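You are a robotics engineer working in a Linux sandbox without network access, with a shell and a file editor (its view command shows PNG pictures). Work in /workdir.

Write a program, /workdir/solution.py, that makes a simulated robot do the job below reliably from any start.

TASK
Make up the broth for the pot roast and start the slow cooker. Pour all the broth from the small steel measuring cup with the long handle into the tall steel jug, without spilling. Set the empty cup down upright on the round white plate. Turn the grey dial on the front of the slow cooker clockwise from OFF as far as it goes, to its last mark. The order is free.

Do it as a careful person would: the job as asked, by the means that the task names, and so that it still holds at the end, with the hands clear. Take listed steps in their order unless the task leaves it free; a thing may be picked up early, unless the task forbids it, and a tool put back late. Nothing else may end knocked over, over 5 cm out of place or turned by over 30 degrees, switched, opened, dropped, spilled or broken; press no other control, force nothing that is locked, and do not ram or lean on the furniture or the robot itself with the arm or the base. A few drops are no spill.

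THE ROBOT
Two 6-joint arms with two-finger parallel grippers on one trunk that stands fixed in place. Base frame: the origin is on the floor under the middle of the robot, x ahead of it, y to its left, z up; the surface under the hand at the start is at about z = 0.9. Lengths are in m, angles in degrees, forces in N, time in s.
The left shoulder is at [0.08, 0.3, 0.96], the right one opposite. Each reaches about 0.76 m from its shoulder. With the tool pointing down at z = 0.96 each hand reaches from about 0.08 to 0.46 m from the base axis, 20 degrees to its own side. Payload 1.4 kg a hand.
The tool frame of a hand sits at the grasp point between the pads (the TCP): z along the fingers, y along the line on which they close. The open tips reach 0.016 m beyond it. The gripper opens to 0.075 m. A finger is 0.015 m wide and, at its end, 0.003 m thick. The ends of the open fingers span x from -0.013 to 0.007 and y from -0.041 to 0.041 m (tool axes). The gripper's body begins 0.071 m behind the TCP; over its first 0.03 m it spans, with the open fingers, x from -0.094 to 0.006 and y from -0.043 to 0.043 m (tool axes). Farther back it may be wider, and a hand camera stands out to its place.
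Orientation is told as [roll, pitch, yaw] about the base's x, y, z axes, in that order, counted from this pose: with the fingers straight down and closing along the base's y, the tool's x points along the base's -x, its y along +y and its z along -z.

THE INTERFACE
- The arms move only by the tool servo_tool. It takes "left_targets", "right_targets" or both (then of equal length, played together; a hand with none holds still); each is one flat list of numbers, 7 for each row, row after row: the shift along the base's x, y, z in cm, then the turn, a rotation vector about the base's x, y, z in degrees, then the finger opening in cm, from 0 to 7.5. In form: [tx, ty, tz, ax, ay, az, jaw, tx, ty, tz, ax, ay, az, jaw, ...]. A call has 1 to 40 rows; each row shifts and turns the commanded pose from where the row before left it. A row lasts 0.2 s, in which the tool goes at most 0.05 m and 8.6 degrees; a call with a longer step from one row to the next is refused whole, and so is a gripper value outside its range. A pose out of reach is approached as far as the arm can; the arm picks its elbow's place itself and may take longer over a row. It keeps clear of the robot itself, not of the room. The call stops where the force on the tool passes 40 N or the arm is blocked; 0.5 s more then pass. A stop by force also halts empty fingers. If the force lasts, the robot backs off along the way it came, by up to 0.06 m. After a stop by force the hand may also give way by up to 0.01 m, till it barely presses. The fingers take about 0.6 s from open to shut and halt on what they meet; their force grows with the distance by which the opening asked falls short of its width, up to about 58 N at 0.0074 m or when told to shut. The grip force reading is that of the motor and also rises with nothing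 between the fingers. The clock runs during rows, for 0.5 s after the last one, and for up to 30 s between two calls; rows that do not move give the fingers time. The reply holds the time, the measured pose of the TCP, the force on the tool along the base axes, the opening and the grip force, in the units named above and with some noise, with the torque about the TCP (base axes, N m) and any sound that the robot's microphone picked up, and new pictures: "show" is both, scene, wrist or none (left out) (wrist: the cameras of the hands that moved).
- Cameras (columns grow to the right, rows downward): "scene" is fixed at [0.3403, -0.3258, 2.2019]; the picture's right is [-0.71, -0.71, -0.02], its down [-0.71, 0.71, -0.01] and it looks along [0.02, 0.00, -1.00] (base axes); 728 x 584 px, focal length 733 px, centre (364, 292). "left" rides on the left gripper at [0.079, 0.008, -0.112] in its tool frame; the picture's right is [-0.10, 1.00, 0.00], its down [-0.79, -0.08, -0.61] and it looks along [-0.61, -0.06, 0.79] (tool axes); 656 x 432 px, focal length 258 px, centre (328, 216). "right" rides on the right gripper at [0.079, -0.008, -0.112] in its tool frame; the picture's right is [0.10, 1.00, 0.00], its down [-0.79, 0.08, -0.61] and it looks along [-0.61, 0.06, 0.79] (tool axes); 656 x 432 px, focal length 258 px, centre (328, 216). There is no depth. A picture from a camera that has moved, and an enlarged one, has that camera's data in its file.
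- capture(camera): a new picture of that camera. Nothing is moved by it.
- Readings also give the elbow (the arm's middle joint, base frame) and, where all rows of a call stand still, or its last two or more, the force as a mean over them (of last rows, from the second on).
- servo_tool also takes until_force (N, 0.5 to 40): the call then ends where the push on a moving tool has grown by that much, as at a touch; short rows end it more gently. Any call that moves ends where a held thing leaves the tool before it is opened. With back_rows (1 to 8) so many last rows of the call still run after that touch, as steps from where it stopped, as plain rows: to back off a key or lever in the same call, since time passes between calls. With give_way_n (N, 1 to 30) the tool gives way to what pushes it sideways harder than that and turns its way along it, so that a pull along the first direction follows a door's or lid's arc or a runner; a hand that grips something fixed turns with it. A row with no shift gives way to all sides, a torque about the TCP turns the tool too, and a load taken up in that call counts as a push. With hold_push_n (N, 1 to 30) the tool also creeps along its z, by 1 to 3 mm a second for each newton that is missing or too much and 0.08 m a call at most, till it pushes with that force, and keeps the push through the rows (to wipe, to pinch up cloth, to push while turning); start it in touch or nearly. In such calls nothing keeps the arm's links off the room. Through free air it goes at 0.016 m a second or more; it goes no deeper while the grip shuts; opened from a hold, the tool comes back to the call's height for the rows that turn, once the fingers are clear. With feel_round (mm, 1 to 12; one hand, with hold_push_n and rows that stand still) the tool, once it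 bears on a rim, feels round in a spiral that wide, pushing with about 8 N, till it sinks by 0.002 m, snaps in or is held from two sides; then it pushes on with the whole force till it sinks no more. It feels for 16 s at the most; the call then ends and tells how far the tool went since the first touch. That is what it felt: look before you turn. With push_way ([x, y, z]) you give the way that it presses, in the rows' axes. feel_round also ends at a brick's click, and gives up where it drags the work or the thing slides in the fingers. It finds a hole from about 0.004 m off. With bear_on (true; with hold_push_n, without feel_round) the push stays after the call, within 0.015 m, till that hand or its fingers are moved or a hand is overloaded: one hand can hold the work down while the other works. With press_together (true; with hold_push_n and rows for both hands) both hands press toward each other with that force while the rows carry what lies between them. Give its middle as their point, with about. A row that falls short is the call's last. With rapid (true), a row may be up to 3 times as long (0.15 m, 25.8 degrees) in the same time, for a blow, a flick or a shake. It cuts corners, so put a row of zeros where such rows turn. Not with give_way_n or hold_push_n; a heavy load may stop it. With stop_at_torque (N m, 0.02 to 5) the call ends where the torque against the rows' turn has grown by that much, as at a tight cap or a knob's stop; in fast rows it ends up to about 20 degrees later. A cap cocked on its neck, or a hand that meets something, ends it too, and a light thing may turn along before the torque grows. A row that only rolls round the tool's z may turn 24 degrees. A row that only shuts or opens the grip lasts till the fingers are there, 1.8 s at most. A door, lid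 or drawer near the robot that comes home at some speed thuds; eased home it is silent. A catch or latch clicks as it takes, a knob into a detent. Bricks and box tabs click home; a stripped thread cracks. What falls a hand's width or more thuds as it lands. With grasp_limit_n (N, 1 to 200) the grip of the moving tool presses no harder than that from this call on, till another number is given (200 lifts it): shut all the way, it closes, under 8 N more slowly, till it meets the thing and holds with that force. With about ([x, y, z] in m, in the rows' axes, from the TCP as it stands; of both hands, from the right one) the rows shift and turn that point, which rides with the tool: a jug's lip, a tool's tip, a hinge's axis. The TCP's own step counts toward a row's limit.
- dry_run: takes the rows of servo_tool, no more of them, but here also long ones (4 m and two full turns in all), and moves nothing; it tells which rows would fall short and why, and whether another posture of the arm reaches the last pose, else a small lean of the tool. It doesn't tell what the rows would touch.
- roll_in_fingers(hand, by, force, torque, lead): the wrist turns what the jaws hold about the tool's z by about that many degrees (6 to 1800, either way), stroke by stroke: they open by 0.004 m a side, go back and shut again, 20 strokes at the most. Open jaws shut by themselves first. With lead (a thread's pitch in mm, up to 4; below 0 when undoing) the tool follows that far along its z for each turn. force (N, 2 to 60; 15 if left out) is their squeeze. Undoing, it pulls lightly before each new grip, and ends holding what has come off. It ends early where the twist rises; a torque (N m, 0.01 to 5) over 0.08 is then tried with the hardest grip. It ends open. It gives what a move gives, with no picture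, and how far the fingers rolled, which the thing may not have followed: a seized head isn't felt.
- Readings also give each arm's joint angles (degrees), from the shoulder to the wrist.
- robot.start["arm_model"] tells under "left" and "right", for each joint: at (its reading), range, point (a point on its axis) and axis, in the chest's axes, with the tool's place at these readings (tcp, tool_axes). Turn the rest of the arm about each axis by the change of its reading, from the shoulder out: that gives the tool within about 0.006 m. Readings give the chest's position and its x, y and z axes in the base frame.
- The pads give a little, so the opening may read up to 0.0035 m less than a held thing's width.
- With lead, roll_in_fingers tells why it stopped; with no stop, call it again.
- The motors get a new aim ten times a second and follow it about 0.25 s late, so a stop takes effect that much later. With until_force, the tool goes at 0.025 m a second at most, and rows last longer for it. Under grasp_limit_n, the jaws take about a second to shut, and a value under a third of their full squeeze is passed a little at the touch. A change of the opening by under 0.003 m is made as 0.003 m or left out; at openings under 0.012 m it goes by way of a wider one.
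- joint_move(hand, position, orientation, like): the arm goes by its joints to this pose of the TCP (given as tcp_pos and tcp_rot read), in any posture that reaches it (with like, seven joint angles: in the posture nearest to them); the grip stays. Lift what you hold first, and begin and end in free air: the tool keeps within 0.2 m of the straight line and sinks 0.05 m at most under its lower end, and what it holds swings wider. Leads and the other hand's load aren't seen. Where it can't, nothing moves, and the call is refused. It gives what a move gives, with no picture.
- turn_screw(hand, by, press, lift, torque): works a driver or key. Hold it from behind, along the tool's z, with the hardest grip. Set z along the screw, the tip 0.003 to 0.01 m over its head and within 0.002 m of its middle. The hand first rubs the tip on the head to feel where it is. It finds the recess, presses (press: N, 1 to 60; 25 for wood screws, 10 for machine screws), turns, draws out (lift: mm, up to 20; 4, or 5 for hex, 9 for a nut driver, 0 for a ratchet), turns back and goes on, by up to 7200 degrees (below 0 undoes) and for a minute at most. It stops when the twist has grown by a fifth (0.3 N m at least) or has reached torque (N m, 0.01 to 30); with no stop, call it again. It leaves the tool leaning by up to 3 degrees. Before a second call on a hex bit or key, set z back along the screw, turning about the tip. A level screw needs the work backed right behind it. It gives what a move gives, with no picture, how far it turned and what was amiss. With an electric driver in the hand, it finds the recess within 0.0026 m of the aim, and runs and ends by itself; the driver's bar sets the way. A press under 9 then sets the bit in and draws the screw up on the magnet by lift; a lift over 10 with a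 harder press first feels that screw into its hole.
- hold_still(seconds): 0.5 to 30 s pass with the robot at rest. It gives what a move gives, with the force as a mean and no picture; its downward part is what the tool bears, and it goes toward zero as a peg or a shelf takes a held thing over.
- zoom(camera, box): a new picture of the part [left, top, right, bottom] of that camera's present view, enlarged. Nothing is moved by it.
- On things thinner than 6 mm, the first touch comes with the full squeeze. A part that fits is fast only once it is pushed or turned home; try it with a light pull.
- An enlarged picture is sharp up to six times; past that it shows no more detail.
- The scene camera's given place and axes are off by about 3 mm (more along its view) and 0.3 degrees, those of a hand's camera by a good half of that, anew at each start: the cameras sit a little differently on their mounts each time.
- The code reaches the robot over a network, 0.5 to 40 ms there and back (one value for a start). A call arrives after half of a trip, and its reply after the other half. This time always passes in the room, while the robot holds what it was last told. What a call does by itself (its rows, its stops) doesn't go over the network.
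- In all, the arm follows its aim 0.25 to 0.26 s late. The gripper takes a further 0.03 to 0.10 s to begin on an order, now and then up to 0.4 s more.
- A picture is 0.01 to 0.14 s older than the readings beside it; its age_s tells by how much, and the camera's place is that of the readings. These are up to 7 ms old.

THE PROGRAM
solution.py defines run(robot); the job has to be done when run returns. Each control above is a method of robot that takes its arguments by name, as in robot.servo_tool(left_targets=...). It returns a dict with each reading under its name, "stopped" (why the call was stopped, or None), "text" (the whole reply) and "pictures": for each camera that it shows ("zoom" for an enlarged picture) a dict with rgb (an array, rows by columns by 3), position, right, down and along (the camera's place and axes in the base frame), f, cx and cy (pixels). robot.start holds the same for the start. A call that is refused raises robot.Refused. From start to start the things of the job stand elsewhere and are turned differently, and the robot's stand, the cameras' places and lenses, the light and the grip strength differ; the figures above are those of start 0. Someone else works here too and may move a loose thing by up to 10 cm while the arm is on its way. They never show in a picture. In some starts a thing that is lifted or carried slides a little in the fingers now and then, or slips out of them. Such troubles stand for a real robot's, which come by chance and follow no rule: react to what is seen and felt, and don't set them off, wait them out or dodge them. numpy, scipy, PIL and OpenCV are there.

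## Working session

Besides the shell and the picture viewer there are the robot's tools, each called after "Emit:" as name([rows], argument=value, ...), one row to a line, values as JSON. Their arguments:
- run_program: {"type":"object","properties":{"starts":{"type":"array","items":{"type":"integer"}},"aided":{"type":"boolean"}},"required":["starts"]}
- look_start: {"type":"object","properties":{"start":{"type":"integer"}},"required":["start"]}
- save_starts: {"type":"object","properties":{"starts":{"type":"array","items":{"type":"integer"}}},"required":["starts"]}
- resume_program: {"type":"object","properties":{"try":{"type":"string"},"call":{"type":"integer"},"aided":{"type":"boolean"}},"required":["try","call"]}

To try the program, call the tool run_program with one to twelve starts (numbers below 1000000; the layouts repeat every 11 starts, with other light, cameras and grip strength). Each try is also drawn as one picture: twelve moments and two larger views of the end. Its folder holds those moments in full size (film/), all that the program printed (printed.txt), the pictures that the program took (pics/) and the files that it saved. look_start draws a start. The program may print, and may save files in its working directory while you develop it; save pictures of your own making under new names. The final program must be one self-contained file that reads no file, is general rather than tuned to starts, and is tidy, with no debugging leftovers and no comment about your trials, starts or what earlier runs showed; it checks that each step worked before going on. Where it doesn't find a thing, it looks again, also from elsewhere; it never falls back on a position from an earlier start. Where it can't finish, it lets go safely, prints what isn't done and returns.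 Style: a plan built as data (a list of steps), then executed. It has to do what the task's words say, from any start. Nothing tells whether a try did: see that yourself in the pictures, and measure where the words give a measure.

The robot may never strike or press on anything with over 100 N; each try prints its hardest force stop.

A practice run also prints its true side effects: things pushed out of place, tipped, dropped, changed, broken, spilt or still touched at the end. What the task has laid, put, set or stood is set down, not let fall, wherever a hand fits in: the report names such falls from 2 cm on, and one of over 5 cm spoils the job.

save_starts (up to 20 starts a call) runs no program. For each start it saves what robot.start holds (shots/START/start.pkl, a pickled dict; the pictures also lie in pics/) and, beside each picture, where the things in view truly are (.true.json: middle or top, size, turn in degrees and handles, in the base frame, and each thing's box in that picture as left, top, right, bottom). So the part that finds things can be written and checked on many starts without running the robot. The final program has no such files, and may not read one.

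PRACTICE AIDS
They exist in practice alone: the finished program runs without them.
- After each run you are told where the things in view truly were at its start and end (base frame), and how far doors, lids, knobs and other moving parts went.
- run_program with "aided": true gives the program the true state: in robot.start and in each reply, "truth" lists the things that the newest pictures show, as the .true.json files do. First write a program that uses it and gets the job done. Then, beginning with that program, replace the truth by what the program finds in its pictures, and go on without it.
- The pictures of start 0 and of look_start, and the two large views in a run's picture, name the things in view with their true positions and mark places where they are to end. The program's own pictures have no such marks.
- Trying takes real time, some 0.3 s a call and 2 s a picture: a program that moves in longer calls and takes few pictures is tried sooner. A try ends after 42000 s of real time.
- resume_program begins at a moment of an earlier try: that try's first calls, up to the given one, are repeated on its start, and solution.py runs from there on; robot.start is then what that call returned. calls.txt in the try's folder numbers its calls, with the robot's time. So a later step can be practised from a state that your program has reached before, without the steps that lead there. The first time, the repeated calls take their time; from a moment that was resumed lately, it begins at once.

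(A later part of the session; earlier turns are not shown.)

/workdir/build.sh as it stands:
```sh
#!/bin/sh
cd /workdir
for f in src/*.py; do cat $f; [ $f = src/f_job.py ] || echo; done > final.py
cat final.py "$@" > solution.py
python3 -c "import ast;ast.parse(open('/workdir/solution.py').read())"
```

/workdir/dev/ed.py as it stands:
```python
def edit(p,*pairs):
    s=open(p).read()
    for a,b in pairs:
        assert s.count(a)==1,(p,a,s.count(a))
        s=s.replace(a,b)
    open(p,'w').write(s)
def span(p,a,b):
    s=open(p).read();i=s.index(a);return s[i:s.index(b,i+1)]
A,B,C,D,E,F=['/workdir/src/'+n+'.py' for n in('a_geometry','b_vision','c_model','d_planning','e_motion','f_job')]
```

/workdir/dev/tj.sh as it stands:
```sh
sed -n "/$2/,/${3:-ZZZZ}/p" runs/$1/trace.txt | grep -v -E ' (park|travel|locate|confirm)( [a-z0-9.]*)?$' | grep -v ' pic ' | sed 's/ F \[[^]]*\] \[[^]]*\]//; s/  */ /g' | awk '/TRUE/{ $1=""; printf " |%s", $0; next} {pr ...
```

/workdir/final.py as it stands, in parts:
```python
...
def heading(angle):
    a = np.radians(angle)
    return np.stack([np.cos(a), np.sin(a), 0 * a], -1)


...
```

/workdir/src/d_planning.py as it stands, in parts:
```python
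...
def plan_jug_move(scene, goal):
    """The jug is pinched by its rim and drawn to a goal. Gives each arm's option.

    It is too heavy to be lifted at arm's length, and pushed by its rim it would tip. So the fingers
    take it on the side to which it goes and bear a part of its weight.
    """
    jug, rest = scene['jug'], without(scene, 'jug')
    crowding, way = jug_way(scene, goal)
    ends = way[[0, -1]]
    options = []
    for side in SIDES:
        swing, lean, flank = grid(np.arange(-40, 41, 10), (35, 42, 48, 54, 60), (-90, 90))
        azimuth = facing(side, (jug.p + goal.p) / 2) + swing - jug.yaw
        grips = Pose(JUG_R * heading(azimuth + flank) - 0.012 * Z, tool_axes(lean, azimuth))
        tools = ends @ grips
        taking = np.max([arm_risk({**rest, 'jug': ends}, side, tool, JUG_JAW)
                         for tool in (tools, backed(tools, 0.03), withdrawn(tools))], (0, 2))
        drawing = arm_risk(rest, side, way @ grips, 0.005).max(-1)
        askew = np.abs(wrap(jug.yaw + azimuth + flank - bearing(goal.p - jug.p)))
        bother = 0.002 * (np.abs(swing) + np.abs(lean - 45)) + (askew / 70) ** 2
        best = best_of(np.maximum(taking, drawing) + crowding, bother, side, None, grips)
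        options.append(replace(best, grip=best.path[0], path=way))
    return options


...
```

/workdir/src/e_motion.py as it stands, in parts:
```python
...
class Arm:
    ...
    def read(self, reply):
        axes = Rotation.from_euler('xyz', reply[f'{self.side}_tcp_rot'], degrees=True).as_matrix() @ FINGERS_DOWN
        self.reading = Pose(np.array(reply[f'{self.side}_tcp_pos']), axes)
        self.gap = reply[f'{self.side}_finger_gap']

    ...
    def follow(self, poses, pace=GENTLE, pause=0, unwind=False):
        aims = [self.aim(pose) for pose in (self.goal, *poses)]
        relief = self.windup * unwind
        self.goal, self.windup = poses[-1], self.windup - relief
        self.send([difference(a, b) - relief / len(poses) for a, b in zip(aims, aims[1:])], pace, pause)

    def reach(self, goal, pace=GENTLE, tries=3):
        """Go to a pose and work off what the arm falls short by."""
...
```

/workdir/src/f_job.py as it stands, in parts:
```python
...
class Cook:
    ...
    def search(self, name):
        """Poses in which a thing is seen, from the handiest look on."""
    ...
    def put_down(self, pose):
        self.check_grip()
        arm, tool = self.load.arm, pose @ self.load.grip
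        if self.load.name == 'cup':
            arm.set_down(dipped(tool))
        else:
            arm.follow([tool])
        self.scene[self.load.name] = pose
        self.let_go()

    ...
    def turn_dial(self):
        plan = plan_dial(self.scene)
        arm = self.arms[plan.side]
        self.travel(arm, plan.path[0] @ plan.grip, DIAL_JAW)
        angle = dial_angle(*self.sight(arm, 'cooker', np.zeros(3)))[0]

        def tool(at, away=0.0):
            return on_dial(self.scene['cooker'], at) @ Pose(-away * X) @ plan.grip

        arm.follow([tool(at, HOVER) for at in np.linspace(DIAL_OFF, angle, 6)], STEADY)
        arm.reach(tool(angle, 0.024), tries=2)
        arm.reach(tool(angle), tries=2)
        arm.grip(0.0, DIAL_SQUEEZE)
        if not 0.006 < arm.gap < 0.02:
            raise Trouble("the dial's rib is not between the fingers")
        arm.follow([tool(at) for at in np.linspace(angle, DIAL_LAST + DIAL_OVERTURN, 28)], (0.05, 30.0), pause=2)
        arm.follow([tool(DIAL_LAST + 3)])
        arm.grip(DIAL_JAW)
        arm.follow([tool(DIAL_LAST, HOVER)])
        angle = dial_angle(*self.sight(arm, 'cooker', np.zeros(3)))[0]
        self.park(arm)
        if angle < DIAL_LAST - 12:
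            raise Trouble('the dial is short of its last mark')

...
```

Emit:
resume_program(try="019_start5", call=69, aided=true)

```text
start 5: the program ran to its end; ended at 190 s after 67 calls; force stops 0; side effects: none; picture: runs/025_start5/film.png
truly, at the start (base frame, m): measuring cup middle [0.603, -0.009, 0.926], turned 5.0 degrees; steel jug middle [0.631, -0.182, 0.964], turned -44.0 degrees; side plate middle [0.598, 0.278, 0.91], turned 30.0 degrees; heat dial middle [0.786, -0.255, 0.972], turned to -60.0 degrees (shut -60.0, open 60.0); top drawer unit drawer middle [0.712, 0.312, 0.779], slid to 0.0 (shut 0.0, open 0.475); second drawer unit drawer middle [0.712, 0.312, 0.635], slid to 0.0 (shut 0.0, open 0.475); timer key middle [0.795, -0.319, 0.963], slid to -0.0 (shut 0.0, open 0.002); clear key middle [0.795, -0.358, 0.963], slid to -0.0 (shut 0.0, open 0.002); red potato middle [0.813, 0.287, 0.939], turned -45.0 degrees; left pantry cupboard door middle [0.514, -0.151, 0.511], turned to 0.0 degrees (shut 0.0, open 108.0); right pantry cupboard door middle [0.514, -0.449, 0.511], turned to 0.0 degrees (shut 0.0, open 108.0); red potato middle [0.828, 0.384, 0.939], turned -61.0 degrees
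truly, at the end (base frame, m): measuring cup middle [0.544, 0.278, 0.932], turned 173.0 degrees; steel jug middle [0.61, -0.18, 0.964], turned -37.0 degrees; side plate middle [0.598, 0.278, 0.91], turned 30.0 degrees; heat dial middle [0.786, -0.255, 0.972], turned to -60.0 degrees (shut -60.0, open 60.0)
truly, parts that move: heat dial turns from -60 (shut) to 60 (open) degrees: -60 at the start, -60 to -60 on the way, -60 at the end; top drawer unit drawer slides from 0 (shut) to 475 (open) mm: 0 at the start, 0 to 0 on the way, 0 at the end; second drawer unit drawer slides from 0 (shut) to 475 (open) mm: 0 at the start, 0 to 0 on the way, 0 at the end; timer key slides from 0 (shut) to 2 (open) mm: -0 at the start, -0 to -0 on the way, -0 at the end; clear key slides from 0 (shut) to 2 (open) mm: -0 at the start, -0 to -0 on the way, -0 at the end; left pantry cupboard door turns from 0 (shut) to 108 (open) degrees: 0 at the start, 0 to 0 on the way, 0 at the end; right pantry cupboard door turns from 0 (shut) to 108 (open) degrees: 0 at the start, 0 to 0 on the way, 0 at the end; dial turns from 0 (shut) to 355 (open) degrees: 0 at the start, 0 to 0 on the way, 0 at the end
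```

```bash
cd /workdir && sh dev/tj.sh 025_start5 'STEP make' | grep -E 'foot|jug|sight|gap 0.00'
```

```text
 0.0 jug [ 0.639 -0.188 1.027] yaw 136 merit 0.66
 0.0 safest move the jug aside: right risk 0.42 cost 0.83 lean 54 at [ 0.047 -0.023 -0.012]
 0.0 move_jug
 0.0 safest move the jug: right risk 0.42 cost 0.44 lean 54 at [ 0.047 -0.023 -0.012]
 128.1 jug [ 0.643 -0.187 1.027] yaw 138 merit 0.41
 128.1 sight merit 0.67 shift [ 2.499 -4.12 13.889] turn [ 2.9 -1.7 1. ]
 135.4 r # 14 3 [ 0.622 -0.139 1.013] err [ 1. -0. -2.] [ 0. 0. -0.3] gap 0.0068 54.7 
 137.1 r # 15 6 [ 0.615 -0.131 1.014] err [ 47. -173. -19.] [-1.8 2.2 -1.7] gap 0.0062 54.0  |  [0.623, -0.177, 0.965] y-47.0 t1 foot [0.899, 1.03]
 138.8 r # 16 6 [ 0.598 -0.084 1.015] err [ 30. -126. -18.] [-1.8 2.3 -1.4] gap 0.0062 54.4  |  [0.607, -0.13, 0.965] y-46.0 t1 foot [0.899, 1.031]
 140.6 r # 17 6 [ 0.585 -0.041 1.015] err [ 17. -83. -18.] [-2.2 2.9 -1.1] gap 0.0062 53.7  |  [0.594, -0.087, 0.965] y-45.0 t2 foot [0.898, 1.031]
 142.3 r # 18 6 [0.572 0.005 1.015] err [ 4. -37. -18.] [-2.2 2.9 -1.1] gap 0.0062 54.1  |  [0.582, -0.042, 0.965] y-45.0 t2 foot [0.898, 1.031]
 143.5 r # 19 3 [0.566 0.027 1.015] err [ -2. -15. -18.] [-2.4 2.5 -1.2] gap 0.0062 54.6  |  [0.576, -0.02, 0.965] y-45.0 t2 foot [0.898, 1.032]
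 144.6 r # 20 3 [0.564 0.027 1.015] err [ -4. -15. -0.] [-2. 1.6 -1.3] gap 0.0062 53.2  |  [0.575, -0.02, 0.965] y-45.0 t3 foot [0.897, 1.034]
 145.9 r # 21 3 [0.567 0.038 1.018] err [-1. -4. 3.] [-0.1 -0.1 -0.2] gap 0.045 0.0  |  [0.578, -0.022, 0.964] y-45.0 t0 foot [0.9, 1.028]
 148.7 r # 22 11 [0.525 0.027 1.053] err [ 4. 6. -12.] [0.3 0.7 0.5] gap 0.045 0.0  |  [0.578, -0.022, 0.964] y-45.0 t0 foot [0.9, 1.028]
 149.6 r # 23 2 [0.522 0.024 1.095] err [ 1. 3. -4.] [0.7 0.1 0.5] gap 0.045 0.1  |  [0.578, -0.022, 0.964] y-45.0 t0 foot [0.9, 1.028]
 155.8 jug [ 0.587 -0.029 1.027] yaw 134 merit 0.65
 155.8 STEP put the jug back
 155.8 jug [ 0.586 -0.029 1.027] yaw 134 merit 0.66
 155.8 move_jug
 155.8 safest move the jug: right risk 0.27 cost 0.32 lean 48 at [-0.043 0.03 -0.012]
 160.9 jug [ 0.586 -0.029 1.027] yaw 134 merit 0.67
 160.9 sight merit 0.70 shift [-1.615 -1.244 5.868] turn [ 0.7 -0.2 -0.9]
 170.6 r # 36 3 [ 0.595 -0.078 1.013] err [ 0. 3. -2.] [0.4 0.3 0.4] gap 0.004 53.3 
 172.1 r # 37 5 [ 0.594 -0.094 1.014] err [-56. 145. -16.] [-0.3 3.4 -0.6] gap 0.004 54.5  |  [0.566, -0.038, 0.965] y-38.0 t1 foot [0.9, 1.03]
 173.8 r # 38 6 [ 0.608 -0.134 1.013] err [-42. 105. -17.] [-0.3 3.6 0.1] gap 0.004 54.2  |  [0.579, -0.078, 0.965] y-37.0 t1 foot [0.9, 1.03]
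 175.7 r # 39 6 [ 0.62 -0.177 1.012] err [-30. 62. -18.] [-0.1 3.3 0.1] gap 0.0037 54.2  |  [0.592, -0.12, 0.964] y-37.0 t0 foot [0.9, 1.029]
 177.4 r # 40 6 [ 0.634 -0.215 1.013] err [-17. 24. -17.] [-0.3 3.6 0.5] gap 0.0037 54.2  |  [0.604, -0.158, 0.965] y-37.0 t1 foot [0.9, 1.029]
 178.6 r # 41 3 [ 0.64 -0.236 1.013] err [-11. 3. -17.] [-0.3 3.7 0.3] gap 0.0037 54.3  |  [0.61, -0.179, 0.965] y-37.0 t1 foot [0.9, 1.03]
 179.7 r # 42 3 [ 0.638 -0.238 1.012] err [-12. 2. -0.] [-0.1 2.9 0.4] gap 0.0037 54.0  |  [0.609, -0.18, 0.964] y-37.0 t0 foot [0.9, 1.029]
 181.2 r # 43 3 [ 0.649 -0.24 1.016] err [-1. -1. 4.] [-0.2 -0.2 0.2] gap 0.0453 0.0  |  [0.61, -0.18, 0.964] y-37.0 t0 foot [0.9, 1.028]
 184.0 r # 44 11 [ 0.61 -0.251 1.068] err [ 4. -3. -1.] [ 0. -0.5 -0.7] gap 0.0453 0.1  |  [0.61, -0.18, 0.964] y-37.0 t0 foot [0.9, 1.028]
 184.9 r # 45 2 [ 0.605 -0.252 1.109] err [-0. -4. 6.] [ 0. -1.2 -0.7] gap 0.0453 0.1  |  [0.61, -0.18, 0.964] y-37.0 t0 foot [0.9, 1.028]
 189.5 jug [ 0.62 -0.185 1.027] yaw 144 merit 0.64
 189.5 jug [ 0.62 -0.184 1.027] yaw 144 merit 0.65
```

```bash
cd /workdir && python3 - <<'EOF'
exec(open('/workdir/dev/ed.py').read())
edit(D,('''JUG_R * heading(azimuth + flank) - 0.012 * Z, tool_axes''','''JUG_R * heading(azimuth + flank) + 0.003 * heading(azimuth) - 0.012 * Z, tool_axes'''))
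edit(F,('''            arm.follow([tool])
''','''            arm.reach(tool, tries=2)
'''))
EOF
./build.sh dev/trace.py
```

```text
(no output)
```

Emit:
run_program(starts=[4,7,9], aided=true)

```text
start 4: the program ran to its end; ended at 260 s after 142 calls; force stops 0; side effects: none; picture: runs/026_start4/film.png
truly, at the start (base frame, m): measuring cup middle [0.649, 0.073, 0.926], turned 86.0 degrees; steel jug middle [0.675, -0.16, 0.964], turned 89.0 degrees; side plate middle [0.61, 0.282, 0.91], turned 85.0 degrees; heat dial middle [0.786, -0.255, 0.972], turned to -60.0 degrees (shut -60.0, open 60.0); top drawer unit drawer middle [0.712, 0.312, 0.779], slid to 0.0 (shut 0.0, open 0.475); second drawer unit drawer middle [0.712, 0.312, 0.635], slid to 0.0 (shut 0.0, open 0.475); red potato middle [0.813, 0.294, 0.939], turned -45.0 degrees; left pantry cupboard door middle [0.514, -0.151, 0.511], turned to 0.0 degrees (shut 0.0, open 108.0); right pantry cupboard door middle [0.514, -0.449, 0.511], turned to 0.0 degrees (shut 0.0, open 108.0); red potato middle [0.828, 0.391, 0.939], turned -61.0 degrees
truly, at the end (base frame, m): measuring cup middle [0.569, 0.279, 0.932], turned -175.0 degrees; steel jug middle [0.67, -0.172, 0.964], turned 78.0 degrees; side plate middle [0.61, 0.282, 0.91], turned 85.0 degrees; heat dial middle [0.786, -0.255, 0.972], turned to 60.0 degrees (shut -60.0, open 60.0)
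truly, parts that move: heat dial turns from -60 (shut) to 60 (open) degrees: -60 at the start, -60 to 60 on the way, 60 at the end; top drawer unit drawer slides from 0 (shut) to 475 (open) mm: 0 at the start, 0 to 0 on the way, 0 at the end; second drawer unit drawer slides from 0 (shut) to 475 (open) mm: 0 at the start, 0 to 0 on the way, 0 at the end; left pantry cupboard door turns from 0 (shut) to 108 (open) degrees: 0 at the start, 0 to 0 on the way, 0 at the end; right pantry cupboard door turns from 0 (shut) to 108 (open) degrees: 0 at the start, 0 to 0 on the way, 0 at the end; dial turns from 0 (shut) to 355 (open) degrees: 0 at the start, 0 to 0 on the way, 0 at the end; timer key slides from 0 (shut) to 2 (open) mm: -0 at the start, -0 to -0 on the way, -0 at the end; clear key slides from 0 (shut) to 2 (open) mm: -0 at the start, -0 to -0 on the way, -0 at the end
Trying to turn the dial to its last mark: the right arm was stopped: stopped in row 30 (right hand): the held thing left the tool; the commanded pose is now the measured one.

start 7: the program ran to its end; ended at 223 s after 128 calls; force stops 0; side effects: none; picture: runs/026_start7/film.png
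truly, at the start (base frame, m): measuring cup middle [0.605, 0.074, 0.926], turned -3.0 degrees; steel jug middle [0.659, -0.257, 0.964], turned 39.0 degrees; side plate middle [0.594, 0.272, 0.91], turned -170.0 degrees; heat dial middle [0.786, -0.205, 0.972], turned to -60.0 degrees (shut -60.0, open 60.0); top drawer unit drawer middle [0.712, 0.362, 0.779], slid to 0.0 (shut 0.0, open 0.475); right pantry cupboard door middle [0.514, -0.399, 0.511], turned to 0.0 degrees (shut 0.0, open 108.0); second drawer unit drawer middle [0.712, 0.362, 0.635], slid to 0.0 (shut 0.0, open 0.475); red potato middle [0.813, 0.339, 0.939], turned -45.0 degrees; left pantry cupboard door middle [0.514, -0.101, 0.511], turned to 0.0 degrees (shut 0.0, open 108.0)
truly, at the end (base frame, m): measuring cup middle [0.59, 0.231, 0.932], turned -89.0 degrees; steel jug middle [0.661, -0.262, 0.964], turned 39.0 degrees; side plate middle [0.594, 0.272, 0.91], turned -170.0 degrees; heat dial middle [0.786, -0.205, 0.972], turned to 60.0 degrees (shut -60.0, open 60.0)
truly, parts that move: heat dial turns from -60 (shut) to 60 (open) degrees: -60 at the start, -60 to 60 on the way, 60 at the end; top drawer unit drawer slides from 0 (shut) to 475 (open) mm: 0 at the start, 0 to 0 on the way, 0 at the end; right pantry cupboard door turns from 0 (shut) to 108 (open) degrees: 0 at the start, 0 to 0 on the way, 0 at the end; second drawer unit drawer slides from 0 (shut) to 475 (open) mm: 0 at the start, 0 to 0 on the way, 0 at the end; left pantry cupboard door turns from 0 (shut) to 108 (open) degrees: 0 at the start, 0 to 0 on the way, 0 at the end; dial turns from 0 (shut) to 355 (open) degrees: 0 at the start, 0 to 0 on the way, 0 at the end; clear key slides from 0 (shut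) to 2 (open) mm: -0 at the start, -0 to -0 on the way, -0 at the end; timer key slides from 0 (shut) to 2 (open) mm: -0 at the start, -0 to -0 on the way, -0 at the end

start 9: the program ran to its end; ended at 186 s after 108 calls; force stops 0; side effects: none; picture: runs/026_start9/film.png
truly, at the start (base frame, m): measuring cup middle [0.574, -0.009, 0.926], turned -151.0 degrees; steel jug middle [0.649, -0.313, 0.964], turned 167.0 degrees; side plate middle [0.553, 0.18, 0.91], turned -90.0 degrees; heat dial middle [0.786, -0.305, 0.972], turned to -60.0 degrees (shut -60.0, open 60.0); top drawer unit drawer middle [0.712, 0.262, 0.779], slid to 0.0 (shut 0.0, open 0.475); red potato middle [0.746, 0.285, 0.939], turned -45.0 degrees; red potato middle [0.761, 0.382, 0.939], turned -61.0 degrees; second drawer unit drawer middle [0.712, 0.262, 0.635], slid to 0.0 (shut 0.0, open 0.475); left pantry cupboard door middle [0.514, -0.201, 0.511], turned to 0.0 degrees (shut 0.0, open 108.0); timer key middle [0.795, -0.369, 0.963], slid to -0.0 (shut 0.0, open 0.002); clear key middle [0.795, -0.408, 0.963], slid to -0.0 (shut 0.0, open 0.002); wooden board middle [0.808, 0.415, 0.911], turned -87.0 degrees; red potato middle [0.821, 0.29, 0.941], turned 16.0 degrees; red potato middle [0.824, 0.371, 0.936], turned -72.0 degrees; right pantry cupboard door middle [0.514, -0.499, 0.511], turned to 0.0 degrees (shut 0.0, open 108.0)
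truly, at the end (base frame, m): measuring cup middle [0.51, 0.179, 0.932], turned -175.0 degrees; steel jug middle [0.643, -0.31, 0.964], turned 168.0 degrees; side plate middle [0.553, 0.18, 0.91], turned -90.0 degrees; heat dial middle [0.786, -0.305, 0.972], turned to 60.0 degrees (shut -60.0, open 60.0)
truly, parts that move: heat dial turns from -60 (shut) to 60 (open) degrees: -60 at the start, -60 to 60 on the way, 60 at the end; top drawer unit drawer slides from 0 (shut) to 475 (open) mm: 0 at the start, 0 to 0 on the way, 0 at the end; second drawer unit drawer slides from 0 (shut) to 475 (open) mm: 0 at the start, 0 to 0 on the way, 0 at the end; left pantry cupboard door turns from 0 (shut) to 108 (open) degrees: 0 at the start, 0 to 0 on the way, 0 at the end; timer key slides from 0 (shut) to 2 (open) mm: -0 at the start, -0 to -0 on the way, -0 at the end; clear key slides from 0 (shut) to 2 (open) mm: -0 at the start, -0 to -0 on the way, -0 at the end; right pantry cupboard door turns from 0 (shut) to 108 (open) degrees: 0 at the start, 0 to 0 on the way, 0 at the end; dial turns from 0 (shut) to 355 (open) degrees: 0 at the start, 0 to 0 on the way, 0 at the end
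```

```bash
cd /workdir && sh dev/tj.sh 026_start4 'STEP turn' 'STEP put' | cut -c1-170
```

```text
 155.5 STEP turn the dial to its last mark
 155.5 safest reach the dial: right risk 0.59 cost 0.59 lean 70 at [-0.028 -0. 0.003]
 161.8 r # 94 27 [ 0.706 -0.26 0.982] err [-1. -2. 8.] [ 0.2 -0.1 -0.9] gap 0.0357 0.0 
 161.8 sight merit 0.58 shift [13.79 7.917 -1.298] turn [ 0.6 0.6 -2.1]
 161.8 learn [ 0.1 -1.5 1.1 -3.4 -0.2 -2.2] [-15. -5. 0.]
 161.8 dial_angle [-61. 2.]
 164.1 r # 97 7 [ 0.708 -0.258 0.968] err [ 0. 1. -5.] [0.2 0.5 0.1] gap 0.0357 0.0 
 165.8 r # 98 6 [ 0.744 -0.252 0.97 ] err [-0. 5. -3.] [0.2 0.1 0.3] gap 0.0357 0.0 
 166.5 r # 99 1 [ 0.745 -0.257 0.972] err [ 1. 0. -1.] [-0.1 0.2 -0.1] gap 0.0357 0.0 
 167.9 r # 100 4 [ 0.768 -0.254 0.961] err [ 1. 2. -12.] [-0.5 2. -0.2] gap 0.0357 0.5 
 168.8 r # 101 2 [ 0.767 -0.258 0.967] err [-1. -1. -7.] [-0.1 -0.1 0.2] gap 0.0357 0.1 
 169.7 r # 102 2 [ 0.77 -0.257 0.987] err [ 2. -0. 14.] [ 0.1 -1.3 -0. ] gap 0.0357 0.1 
 171.6 r # 103 3 [ 0.769 -0.256 0.979] err [1. 0. 5.] [ 0.5 -0.5 0.4] gap 0.0108 30.9 
 178.3 r # 104 30 [ 0.77 -0.261 0.991] err [ 2. -0. 18.] [-0.8 -0.9 -1. ] gap 0.0 39.5 stopped in row 30 (right hand): the held thing left the tool; the commanded pose is
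 178.3 recover
 181.0 r # 105 11 [ 0.715 -0.281 1.016] err [2. 1. 8.] [-0.2 -0.6 -0.1] gap 0.0 39.2 
 181.9 r # 106 2 [ 0.715 -0.281 1.048] err [2. 1. 4.] [-0.2 -0.6 0. ] gap 0.0 39.8 
 187.4 r # 107 24 [ 0.174 -0.491 1.134] err [ 4. -1. 14.] [ 0.1 -1.2 1.3] gap 0.0 39.1 
 187.4 safest reach the dial: right risk 0.59 cost 0.59 lean 70 at [-0.028 -0. 0.003]
 193.3 r # 108 26 [ 0.71 -0.261 0.999] err [ 2. -2. 26.] [ 0.6 -1.4 1.1] gap 0.036 0.0 
 193.3 sight merit 0.61 shift [ 11.865 4.969 -26.512] turn [ 0.9 4.1 -2.1]
 193.3 learn [-0.1 -1.7 0.5 -1.9 -0.4 -1.6] [-14. -4. 0.]
 193.3 dial_angle [61. 1.84]
 201.9 r # 111 38 [ 0.707 -0.259 0.974] err [-1. 4. 1.] [-0.9 -1.6 0.5] gap 0.036 0.1 
 203.7 r # 112 6 [ 0.741 -0.259 0.969] err [-3. 3. -4.] [-0.8 -1.6 0.7] gap 0.036 0.0 
 204.4 r # 113 1 [ 0.745 -0.261 0.972] err [ 1. 1. -1.] [0.4 0.2 0. ] gap 0.036 0.1 
 205.8 r # 114 4 [ 0.771 -0.262 0.982] err [ 2. -1. 9.] [ 0.2 -0.8 -0.1] gap 0.036 0.1 
 206.8 r # 115 2 [ 0.768 -0.261 0.969] err [-0. -0. -4.] [ 0.3 0.5 -0. ] gap 0.036 0.0 
 207.5 r # 116 1 [ 0.768 -0.262 0.97 ] err [-0. -1. -4.] [ 0.3 0.5 -0.1] gap 0.036 0.0 
 209.4 r # 117 3 [ 0.768 -0.258 0.976] err [0. 3. 3.] [ 0.3 -1.2 0.6] gap 0.0111 31.6 
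 215.9 r # 118 30 [ 0.768 -0.259 0.976] err [-0. 2. 3.] [-5.1 -2.6 0.1] gap 0.0129 32.6 
 217.7 r # 119 4 [ 0.768 -0.258 0.976] err [-0. 3. 3.] [-0.7 -2.3 0.9] gap 0.0114 28.8 
 219.1 r # 120 3 [ 0.767 -0.259 0.969] err [-1. 2. -4.] [-0.4 -0.3 0.4] gap 0.0366 0.1 
 221.4 r # 121 9 [ 0.708 -0.26 0.954] err [ -0. 3. -19.] [0.5 2. 0.2] gap 0.0366 0.0 
 221.4 sight merit 0.41 shift [ 1.371 -1.128 2.393] turn [-0.4 1.2 1.3]
 221.4 learn [ 0.1 -1.3 1. -3.2 0.4 -1.2] [-17. -3. -0.]
 221.4 dial_angle [56. 1.46]
 228.2 r # 124 28 [ 0.173 -0.489 1.134] err [ 3. 2. 14.] [ 1.2 -1.7 2.3] gap 0.0366 0.0 
 228.2 STEP put the jug back
```

View /workdir/runs/026_start4/film.png

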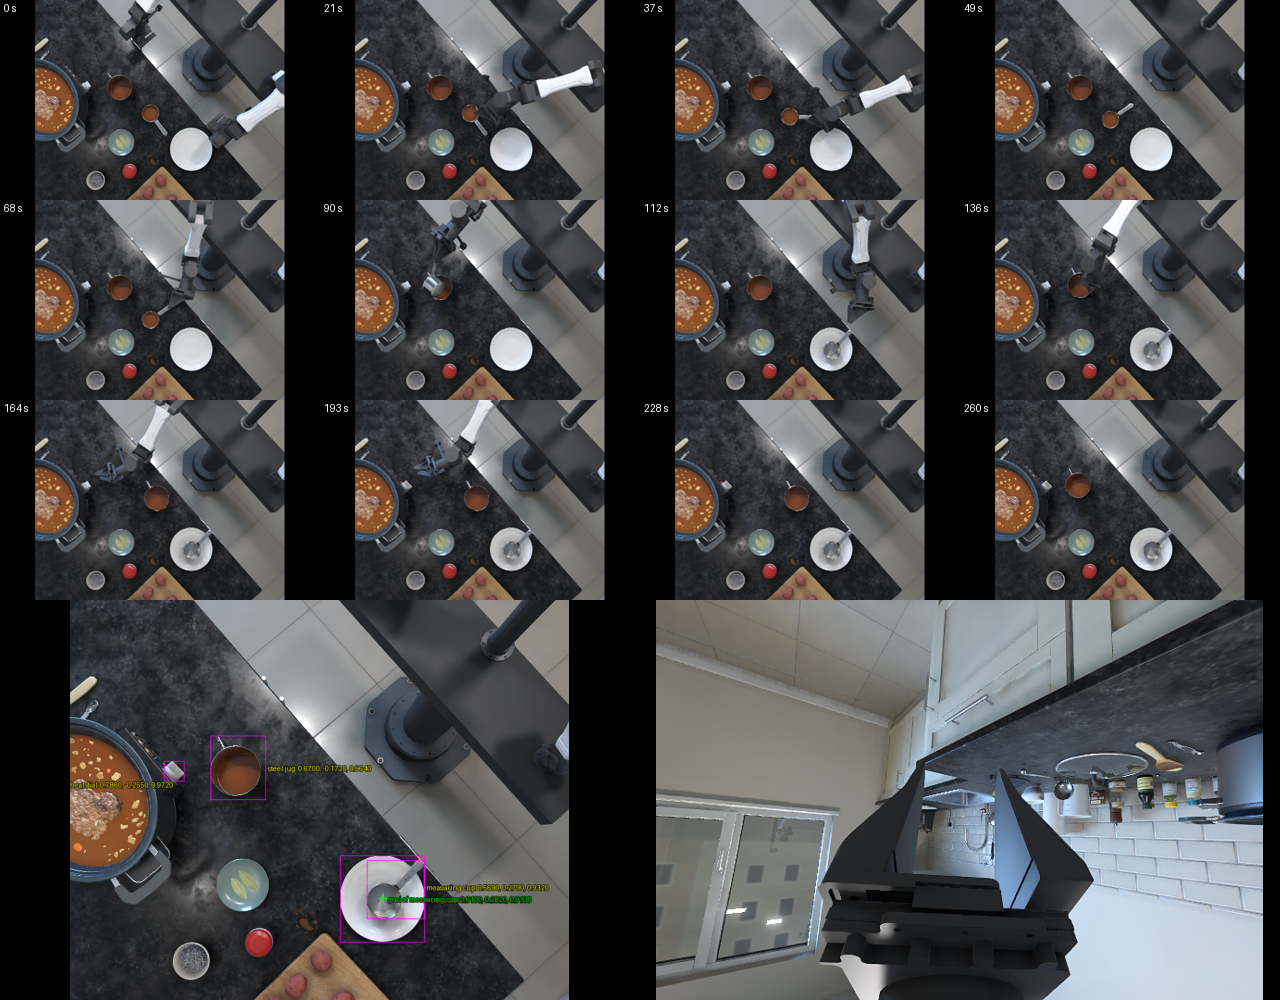

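```bash
cd /workdir && cat > dev/pre.py <<'EOF'
import sys,re,glob
for d in sys.argv[1:]:
    L=open(d+'/trace.txt').read().split('\n');mv=[];what=''
    for l in L:
        m=re.search(r'(lift_cup|move_jug|STEP turn|swing_handle)',l)
        if m: what=m.group(1)
        m=re.search(r' ([lr]) # (\d+) (\d+) (\[.*?\]) err (\[.*?\]) (\[.*?\]) gap (\S+) (\S+)',l)
        if not m: continue
        e=np=[float(x) for x in m.group(5)[1:-1].split()];f=float(m.group(8))
        if f>15 and mv and mv[-1][1]<5 and what!='swing_handle':
            print(d[5:],what,'z errs',[x[0][2] for x in mv[-6:]],'last',mv[-1][0],'gripped',e,'gap',m.group(7))
        mv.append((e,f))
EOF
python3 dev/pre.py runs/018* runs/019* runs/026* | sed 's/\.0\([],]\)/\1/g' | sort -k2,2 -s
```

```text
018_start2 STEP turn z errs [7, 4, -3, -1, 0, -0] last [-0, -0, -0] gripped [0, 0, -2] gap 0.011
018_start6 STEP turn z errs [-4, 6, -2, -4, 0, 1] last [1, -0, 1] gripped [2, -0, 1] gap 0.0108
019_start0 STEP turn z errs [-2, -4, -4, -2, 5, -1] last [-0, 0, -1] gripped [1, 0, -2] gap 0.0112
019_start3 STEP turn z errs [3, 10, -4, -2, -2, -0] last [-0, 1, -0] gripped [1, -1, 1] gap 0.011
019_start5 STEP turn z errs [1, 8, 0, -2, -0, -1] last [0, 1, -1] gripped [2, 0, 2] gap 0.0109
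026_start4 STEP turn z errs [-5, -3, -1, -12, -7, 14] last [2, -0, 14] gripped [1, 0, 5] gap 0.0108
026_start4 STEP turn z errs [1, -4, -1, 9, -4, -4] last [-0, -1, -4] gripped [0, 3, 3] gap 0.0111
026_start7 STEP turn z errs [-0, 7, -1, 0, -0, -1] last [2, 1, -1] gripped [3, 1, 0] gap 0.0109
026_start9 STEP turn z errs [2, 8, -3, -1, -1, 0] last [0, 1, 0] gripped [1, -1, 2] gap 0.0108
018_start2 lift_cup z errs [2, 2, 1, -0, 0, -2] last [-0, -1, -2] gripped [1, 1, 3] gap 0.0022
018_start6 lift_cup z errs [-0, -2, -1, 0, -0, 1] last [0, 1, 1] gripped [2, 2, 10] gap 0.0019
019_start0 lift_cup z errs [-1, -3, -3, -2, 3, 1] last [-0, 0, 1] gripped [2, -0, 6] gap 0.0017
019_start3 lift_cup z errs [-0, -1, -4, 0, -1, -2] last [0, 0, -2] gripped [1, 1, 5] gap 0.0022
019_start5 lift_cup z errs [3, 2, -7, -1, -2, 1] last [1, 0, 1] gripped [2, 1, -0] gap 0.0022
026_start4 lift_cup z errs [7, -1, -1, -0, -0, -1] last [0, 0, -1] gripped [2, 1, 5] gap 0.0024
026_start7 lift_cup z errs [-0, -4, 1, -2, -2, -1] last [-0, -0, -1] gripped [3, 1, 9] gap 0.0018
026_start9 lift_cup z errs [-4, -4, -1, 0, 1, -1] last [0, 1, -1] gripped [1, 1, 3] gap 0.0019
018_start2 move_jug z errs [-16, 6, 4, 2, -6, -0] last [-1, -0, -0] gripped [-1, 0, -0] gap 0.005
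018_start2 move_jug z errs [5, 4, 5, -5, -13, -0] last [-1, 1, -0] gripped [-0, 2, 0] gap 0.0053
018_start2 move_jug z errs [6, 0, 4, -7, -11, 0] last [-0, 1, 0] gripped [-0, 1, 0] gap 0.0055
018_start6 move_jug z errs [-22, 8, 3, 4, -3, -1] last [2, 1, -1] gripped [-0, 4, -3] gap 0.0059
018_start6 move_jug z errs [1, 2, 2, -5, -3, 1] last [-0, -1, 1] gripped [-2, 1, 1] gap 0.0062
019_start0 move_jug z errs [-2, 3, -7, -2, 8, -1] last [0, 0, -1] gripped [-3, -3, -1] gap 0.003
019_start0 move_jug z errs [-4, -7, -1, 4, 1, 2] last [0, 1, 2] gripped [-4, -3, 1] gap 0.0046
019_start3 move_jug z errs [5, -10, 3, 13, -4, 0] last [1, 0, 0] gripped [1, 3, 1] gap 0.0079
019_start3 move_jug z errs [5, 1, -1, 3, -2, -3] last [1, -0, -3] gripped [2, 3, -2] gap 0.0079
019_start4 move_jug z errs [-14, -1, 11, 8, -3, -5] last [-0, -0, -5] gripped [-0, -0, -3] gap 0.0
019_start4 move_jug z errs [6, -12, -4, 10, 4, -1] last [0, 0, -1] gripped [1, 0, -1] gap 0.0
019_start4 move_jug z errs [-0, 2, -5, -6, 4, 0] last [0, 0, 0] gripped [2, -0, 3] gap 0.0
019_start4 move_jug z errs [-0, 5, -6, -2, 4, 1] last [1, 1, 1] gripped [1, 0, 1] gap 0.0
019_start4 move_jug z errs [7, -12, -5, 8, 4, -1] last [2, 0, -1] gripped [2, 0, -1] gap 0.0
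019_start4 move_jug z errs [-1, 6, -8, -9, 4, -1] last [-0, 1, -1] gripped [2, 1, 2] gap 0.0
019_start5 move_jug z errs [-2, 2, 0, 1, 5, -0] last [1, -0, -0] gripped [0, 2, -0] gap 0.0071
019_start5 move_jug z errs [-15, 2, 1, 1, 8, 0] last [0, 0, 0] gripped [-1, 4, -3] gap 0.0077
019_start5 move_jug z errs [-2, 1, 0, 0, 6, -2] last [-0, -1, -2] gripped [0, 0, -2] gap 0.0071
026_start4 move_jug z errs [-4, 1, 3, -2, 5, -0] last [2, 0, -0] gripped [6, -3, 2] gap 0.0066
026_start4 move_jug z errs [-19, 14, 20, 3, 2, -0] last [-0, -0, -0] gripped [0, 5, -0] gap 0.0075
026_start7 move_jug z errs [1, 1, 1, -5, -5, -4] last [0, 0, -4] gripped [1, 2, -2] gap 0.0065
026_start7 move_jug z errs [-19, -1, -1, -1, 7, 0] last [1, -0, 0] gripped [2, -3, 1] gap 0.0067
026_start9 move_jug z errs [-3, 1, -0, -5, 7, -2] last [-0, 0, -2] gripped [0, -2, -1] gap 0.0055
026_start9 move_jug z errs [1, -1, 6, -2, -3, -4] last [-1, -1, -4] gripped [-1, -0, -5] gap 0.006
```

```bash
cd /workdir && python3 - <<'EOF'
exec(open('/workdir/dev/ed.py').read())
edit(F,('arm.reach(tool(angle), tries=2)','arm.reach(tool(angle))'))
EOF
./build.sh dev/trace.py
```

```text
(no output)
```

Emit:
run_program(starts=[1,8,10,16], aided=true)

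```text
start 1: the program ran to its end; ended at 173 s after 109 calls; force stops 0; side effects: none; picture: runs/027_start1/film.png
truly, at the start (base frame, m): measuring cup middle [0.45, -0.119, 0.926], turned 163.0 degrees; steel jug middle [0.466, -0.283, 0.964], turned 83.0 degrees; side plate middle [0.542, 0.141, 0.91], turned 78.0 degrees; heat dial middle [0.686, -0.405, 0.972], turned to -60.0 degrees (shut -60.0, open 60.0); top drawer unit drawer middle [0.612, 0.162, 0.779], slid to 0.0 (shut 0.0, open 0.475); left pantry cupboard door middle [0.414, -0.301, 0.511], turned to 0.0 degrees (shut 0.0, open 108.0); second drawer unit drawer middle [0.612, 0.162, 0.635], slid to 0.0 (shut 0.0, open 0.475)
truly, at the end (base frame, m): measuring cup middle [0.509, 0.119, 0.932], turned -149.0 degrees; steel jug middle [0.465, -0.276, 0.964], turned 86.0 degrees; side plate middle [0.542, 0.141, 0.91], turned 78.0 degrees; heat dial middle [0.686, -0.405, 0.972], turned to 59.9 degrees (shut -60.0, open 60.0)
truly, parts that move: heat dial turns from -60 (shut) to 60 (open) degrees: -60 at the start, -60 to 60 on the way, 59.9 at the end; top drawer unit drawer slides from 0 (shut) to 475 (open) mm: 0 at the start, 0 to 0 on the way, 0 at the end; left pantry cupboard door turns from 0 (shut) to 108 (open) degrees: 0 at the start, 0 to 0 on the way, 0 at the end; second drawer unit drawer slides from 0 (shut) to 475 (open) mm: 0 at the start, 0 to 0 on the way, 0 at the end; dial turns from 0 (shut) to 355 (open) degrees: 0 at the start, 0 to 0 on the way, 0 at the end; timer key slides from 0 (shut) to 2 (open) mm: -0 at the start, -0 to -0 on the way, -0 at the end; clear key slides from 0 (shut) to 2 (open) mm: -0 at the start, -0 to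 -0 on the way, -0 at the end

start 8: the program ran to its end; ended at 188 s after 112 calls; force stops 0; side effects: none; picture: runs/027_start8/film.png
truly, at the start (base frame, m): measuring cup middle [0.657, 0.046, 0.926], turned 107.0 degrees; steel jug middle [0.601, -0.156, 0.964], turned 125.0 degrees; side plate middle [0.562, 0.352, 0.91], turned 170.0 degrees; heat dial middle [0.786, -0.205, 0.972], turned to -60.0 degrees (shut -60.0, open 60.0); top drawer unit drawer middle [0.712, 0.362, 0.779], slid to 0.0 (shut 0.0, open 0.475); right pantry cupboard door middle [0.514, -0.399, 0.511], turned to 0.0 degrees (shut 0.0, open 108.0); second drawer unit drawer middle [0.712, 0.362, 0.635], slid to 0.0 (shut 0.0, open 0.475); left pantry cupboard door middle [0.514, -0.101, 0.511], turned to 0.0 degrees (shut 0.0, open 108.0)
truly, at the end (base frame, m): measuring cup middle [0.539, 0.39, 0.932], turned 117.0 degrees; steel jug middle [0.602, -0.17, 0.964], turned 124.0 degrees; side plate middle [0.562, 0.352, 0.91], turned 171.0 degrees; heat dial middle [0.786, -0.205, 0.972], turned to 60.0 degrees (shut -60.0, open 60.0)
truly, parts that move: heat dial turns from -60 (shut) to 60 (open) degrees: -60 at the start, -60 to 60 on the way, 60 at the end; top drawer unit drawer slides from 0 (shut) to 475 (open) mm: 0 at the start, 0 to 0 on the way, 0 at the end; right pantry cupboard door turns from 0 (shut) to 108 (open) degrees: 0 at the start, 0 to 0 on the way, 0 at the end; second drawer unit drawer slides from 0 (shut) to 475 (open) mm: 0 at the start, 0 to 0 on the way, 0 at the end; left pantry cupboard door turns from 0 (shut) to 108 (open) degrees: 0 at the start, 0 to 0 on the way, 0 at the end; dial turns from 0 (shut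) to 355 (open) degrees: 0 at the start, 0 to 0 on the way, 0 at the end; timer key slides from 0 (shut) to 2 (open) mm: -0 at the start, -0 to -0 on the way, -0 at the end; clear key slides from 0 (shut) to 2 (open) mm: -0 at the start, -0 to -0 on the way, -0 at the end

start 10: the program ran to its end; ended at 120 s after 73 calls; force stops 0; side effects: none; picture: runs/027_start10/film.png
truly, at the start (base frame, m): measuring cup middle [0.691, -0.033, 0.926], turned -85.0 degrees; steel jug middle [0.603, -0.23, 0.964], turned -74.0 degrees; side plate middle [0.585, 0.201, 0.91], turned -88.0 degrees; heat dial middle [0.786, -0.255, 0.972], turned to -60.0 degrees (shut -60.0, open 60.0); top drawer unit drawer middle [0.712, 0.312, 0.779], slid to 0.0 (shut 0.0, open 0.475); second drawer unit drawer middle [0.712, 0.312, 0.635], slid to 0.0 (shut 0.0, open 0.475); timer key middle [0.795, -0.319, 0.963], slid to -0.0 (shut 0.0, open 0.002); clear key middle [0.795, -0.358, 0.963], slid to -0.0 (shut 0.0, open 0.002); red potato middle [0.813, 0.301, 0.939], turned -45.0 degrees; left pantry cupboard door middle [0.514, -0.151, 0.511], turned to 0.0 degrees (shut 0.0, open 108.0); right pantry cupboard door middle [0.514, -0.449, 0.511], turned to 0.0 degrees (shut 0.0, open 108.0); red potato middle [0.828, 0.398, 0.939], turned -61.0 degrees
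truly, at the end (base frame, m): measuring cup middle [0.691, -0.033, 0.926], turned -85.0 degrees; steel jug middle [0.599, -0.231, 0.964], turned -73.0 degrees; side plate middle [0.585, 0.201, 0.91], turned -88.0 degrees; heat dial middle [0.786, -0.255, 0.972], turned to 60.0 degrees (shut -60.0, open 60.0)
truly, parts that move: heat dial turns from -60 (shut) to 60 (open) degrees: -60 at the start, -60 to 60 on the way, 60 at the end; top drawer unit drawer slides from 0 (shut) to 475 (open) mm: 0 at the start, 0 to 0 on the way, 0 at the end; second drawer unit drawer slides from 0 (shut) to 475 (open) mm: 0 at the start, 0 to 0 on the way, 0 at the end; timer key slides from 0 (shut) to 2 (open) mm: -0 at the start, -0 to -0 on the way, -0 at the end; clear key slides from 0 (shut) to 2 (open) mm: -0 at the start, -0 to -0 on the way, -0 at the end; left pantry cupboard door turns from 0 (shut) to 108 (open) degrees: 0 at the start, 0 to 0 on the way, 0 at the end; right pantry cupboard door turns from 0 (shut) to 108 (open) degrees: 0 at the start, 0 to 0 on the way, 0 at the end; dial turns from 0 (shut) to 355 (open) degrees: 0 at the start, 0 to 0 on the way, 0 at the end
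Trying to pour the broth into the jug: there is no safe way to swing the cup's handle.
Trying to pour the broth into the jug: there is no safe way to swing the cup's handle.
Trying to pour the broth into the jug: there is no safe way to swing the cup's handle.
Trying to pour the broth into the jug: there is no safe way to swing the cup's handle.
Not done: pour the broth into the jug.
Not done: set the empty cup on the plate.

start 16: the program ran to its end; ended at 217 s after 128 calls; force stops 0; side effects: none; picture: runs/027_start16/film.png
truly, at the start (base frame, m): measuring cup middle [0.603, -0.009, 0.926], turned 5.0 degrees; steel jug middle [0.631, -0.182, 0.964], turned -44.0 degrees; side plate middle [0.598, 0.278, 0.91], turned 30.0 degrees; heat dial middle [0.786, -0.255, 0.972], turned to -60.0 degrees (shut -60.0, open 60.0); top drawer unit drawer middle [0.712, 0.312, 0.779], slid to 0.0 (shut 0.0, open 0.475); second drawer unit drawer middle [0.712, 0.312, 0.635], slid to 0.0 (shut 0.0, open 0.475); red potato middle [0.813, 0.287, 0.939], turned -45.0 degrees; left pantry cupboard door middle [0.514, -0.151, 0.511], turned to 0.0 degrees (shut 0.0, open 108.0); right pantry cupboard door middle [0.514, -0.449, 0.511], turned to 0.0 degrees (shut 0.0, open 108.0); red potato middle [0.828, 0.384, 0.939], turned -61.0 degrees
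truly, at the end (base frame, m): measuring cup middle [0.545, 0.281, 0.932], turned 165.0 degrees; steel jug middle [0.628, -0.197, 0.964], turned -52.0 degrees; side plate middle [0.598, 0.278, 0.91], turned 30.0 degrees; heat dial middle [0.786, -0.255, 0.972], turned to 60.0 degrees (shut -60.0, open 60.0)
truly, parts that move: heat dial turns from -60 (shut) to 60 (open) degrees: -60 at the start, -60 to 60 on the way, 60 at the end; top drawer unit drawer slides from 0 (shut) to 475 (open) mm: 0 at the start, 0 to 0 on the way, 0 at the end; second drawer unit drawer slides from 0 (shut) to 475 (open) mm: 0 at the start, 0 to 0 on the way, 0 at the end; left pantry cupboard door turns from 0 (shut) to 108 (open) degrees: 0 at the start, 0 to 0 on the way, 0 at the end; right pantry cupboard door turns from 0 (shut) to 108 (open) degrees: 0 at the start, 0 to 0 on the way, 0 at the end; dial turns from 0 (shut) to 355 (open) degrees: 0 at the start, 0 to 0 on the way, 0 at the end; timer key slides from 0 (shut) to 2 (open) mm: -0 at the start, -0 to -0 on the way, -0 at the end; clear key slides from 0 (shut) to 2 (open) mm: -0 at the start, -0 to -0 on the way, -0 at the end
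```

```bash
cd /workdir && sh dev/tj.sh 027_start10 'STEP find' 'STEP make' | head -60; python3 dev/pre.py runs/027* | sed 's/\.0\([],]\)/\1/g' | sort -k2,2 -s
```

```text
 9.5 STEP find the cooker, jug, cup and plate
 9.5 cooker [ 0.791 -0.258 0.972] yaw 0 merit 0.23
 9.5 cooker [ 0.792 -0.258 0.972] yaw 0 merit 0.21
 9.5 jug [ 0.607 -0.251 1.027] yaw 104 merit 0.65
 9.5 jug [ 0.607 -0.251 1.027] yaw 104 merit 0.61
 9.5 cup [0.686 0.009 0.951] yaw -84 merit 0.86
 9.5 cup [0.685 0.007 0.951] yaw -84 merit 0.89
 9.5 plate [0.584 0.199 0.92 ] yaw 2 merit 0.67
 9.5 plate [0.585 0.199 0.92 ] yaw 1 merit 0.55
 9.5 STEP pour the broth into the jug
 9.5 jug [ 0.607 -0.251 1.027] yaw 104 merit 0.61
 9.5 plate [0.585 0.199 0.92 ] yaw 0 merit 0.55
 9.5 cup [0.686 0.007 0.951] yaw -84 merit 0.90
 9.5 safest take the cup where it has to go: right risk 0.41 cost 1.76 lean 90 at [ 0.102 0. -0.001]
 9.5 TROUBLE safest there is no safe way to swing the cup's handle
 9.5 recover
 9.5 jug [ 0.607 -0.251 1.027] yaw 104 merit 0.61
 9.5 plate [0.585 0.199 0.92 ] yaw 1 merit 0.55
 9.5 cup [0.686 0.007 0.951] yaw -84 merit 0.90
 9.5 safest take the cup where it has to go: right risk 0.41 cost 1.76 lean 90 at [ 0.102 0. -0.001]
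 9.5 TROUBLE safest there is no safe way to swing the cup's handle
 9.5 recover
 9.5 jug [ 0.607 -0.251 1.027] yaw 104 merit 0.60
 9.5 plate [0.585 0.199 0.92 ] yaw 1 merit 0.55
 9.5 cup [0.686 0.007 0.951] yaw -84 merit 0.90
 9.5 safest take the cup where it has to go: right risk 0.41 cost 1.76 lean 90 at [ 0.102 0. -0.001]
 9.5 TROUBLE safest there is no safe way to swing the cup's handle
 9.5 recover
 9.5 jug [ 0.607 -0.251 1.027] yaw 104 merit 0.61
 9.5 plate [0.585 0.199 0.92 ] yaw 0 merit 0.55
 9.5 cup [0.685 0.007 0.951] yaw -84 merit 0.90
 9.5 safest take the cup where it has to go: right risk 0.41 cost 1.76 lean 90 at [ 0.102 0. -0.001]
 9.5 TROUBLE safest there is no safe way to swing the cup's handle
 9.5 recover
 9.5 STEP make room in front of the dial
027_start1 STEP turn z errs [-1, 6, -1, -3, 0, 1] last [-1, -1, 1] gripped [0, -1, 2] gap 0.0109
027_start10 STEP turn z errs [2, 8, -3, -2, 1, 1] last [0, -2, 1] gripped [1, -2, 3] gap 0.0109
027_start16 STEP turn z errs [2, 8, 1, -2, 0, -0] last [1, 0, -0] gripped [1, 0, 2] gap 0.011
027_start8 STEP turn z errs [-1, -1, -15, -4, -3, -0] last [0, -1, -0] gripped [-0, 0, 0] gap 0.0109
027_start1 lift_cup z errs [6, -2, -3, -3, 1, 1] last [-1, 1, 1] gripped [-0, 0, 4] gap 0.0022
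027_start16 lift_cup z errs [0, 1, 0, -1, -2, -0] last [1, 1, -0] gripped [1, 1, -1] gap 0.0022
027_start8 lift_cup z errs [-2, -2, -3, -1, 1, 1] last [0, 0, 1] gripped [1, 0, 3] gap 0.0022
027_start1 move_jug z errs [-4, -1, 8, -3, -3, -1] last [-0, -0, -1] gripped [-1, -4, -0] gap 0.0054
027_start1 move_jug z errs [-11, 1, -0, 0, 4, -1] last [-0, 0, -1] gripped [0, 1, -1] gap 0.0058
027_start10 move_jug z errs [-4, -1, -1, 6, -2, 2] last [-2, -0, 2] gripped [2, -3, 1] gap 0.0056
027_start10 move_jug z errs [3, 1, 6, -4, -4, -5] last [1, -0, -5] gripped [-0, 1, -5] gap 0.0059
027_start16 move_jug z errs [-1, 1, 8, -3, -4, -4] last [-1, -1, -4] gripped [1, 2, -4] gap 0.0055
027_start16 move_jug z errs [-6, -2, 12, -3, -4, 2] last [0, -0, 2] gripped [2, -2, 2] gap 0.0053
027_start8 move_jug z errs [-9, -3, 1, 5, 1, 2] last [2, 1, 2] gripped [3, 4, 1] gap 0.005
027_start8 move_jug z errs [3, -4, -3, 12, -4, -2] last [-0, 0, -2] gripped [-0, 2, -2] gap 0.0062
```

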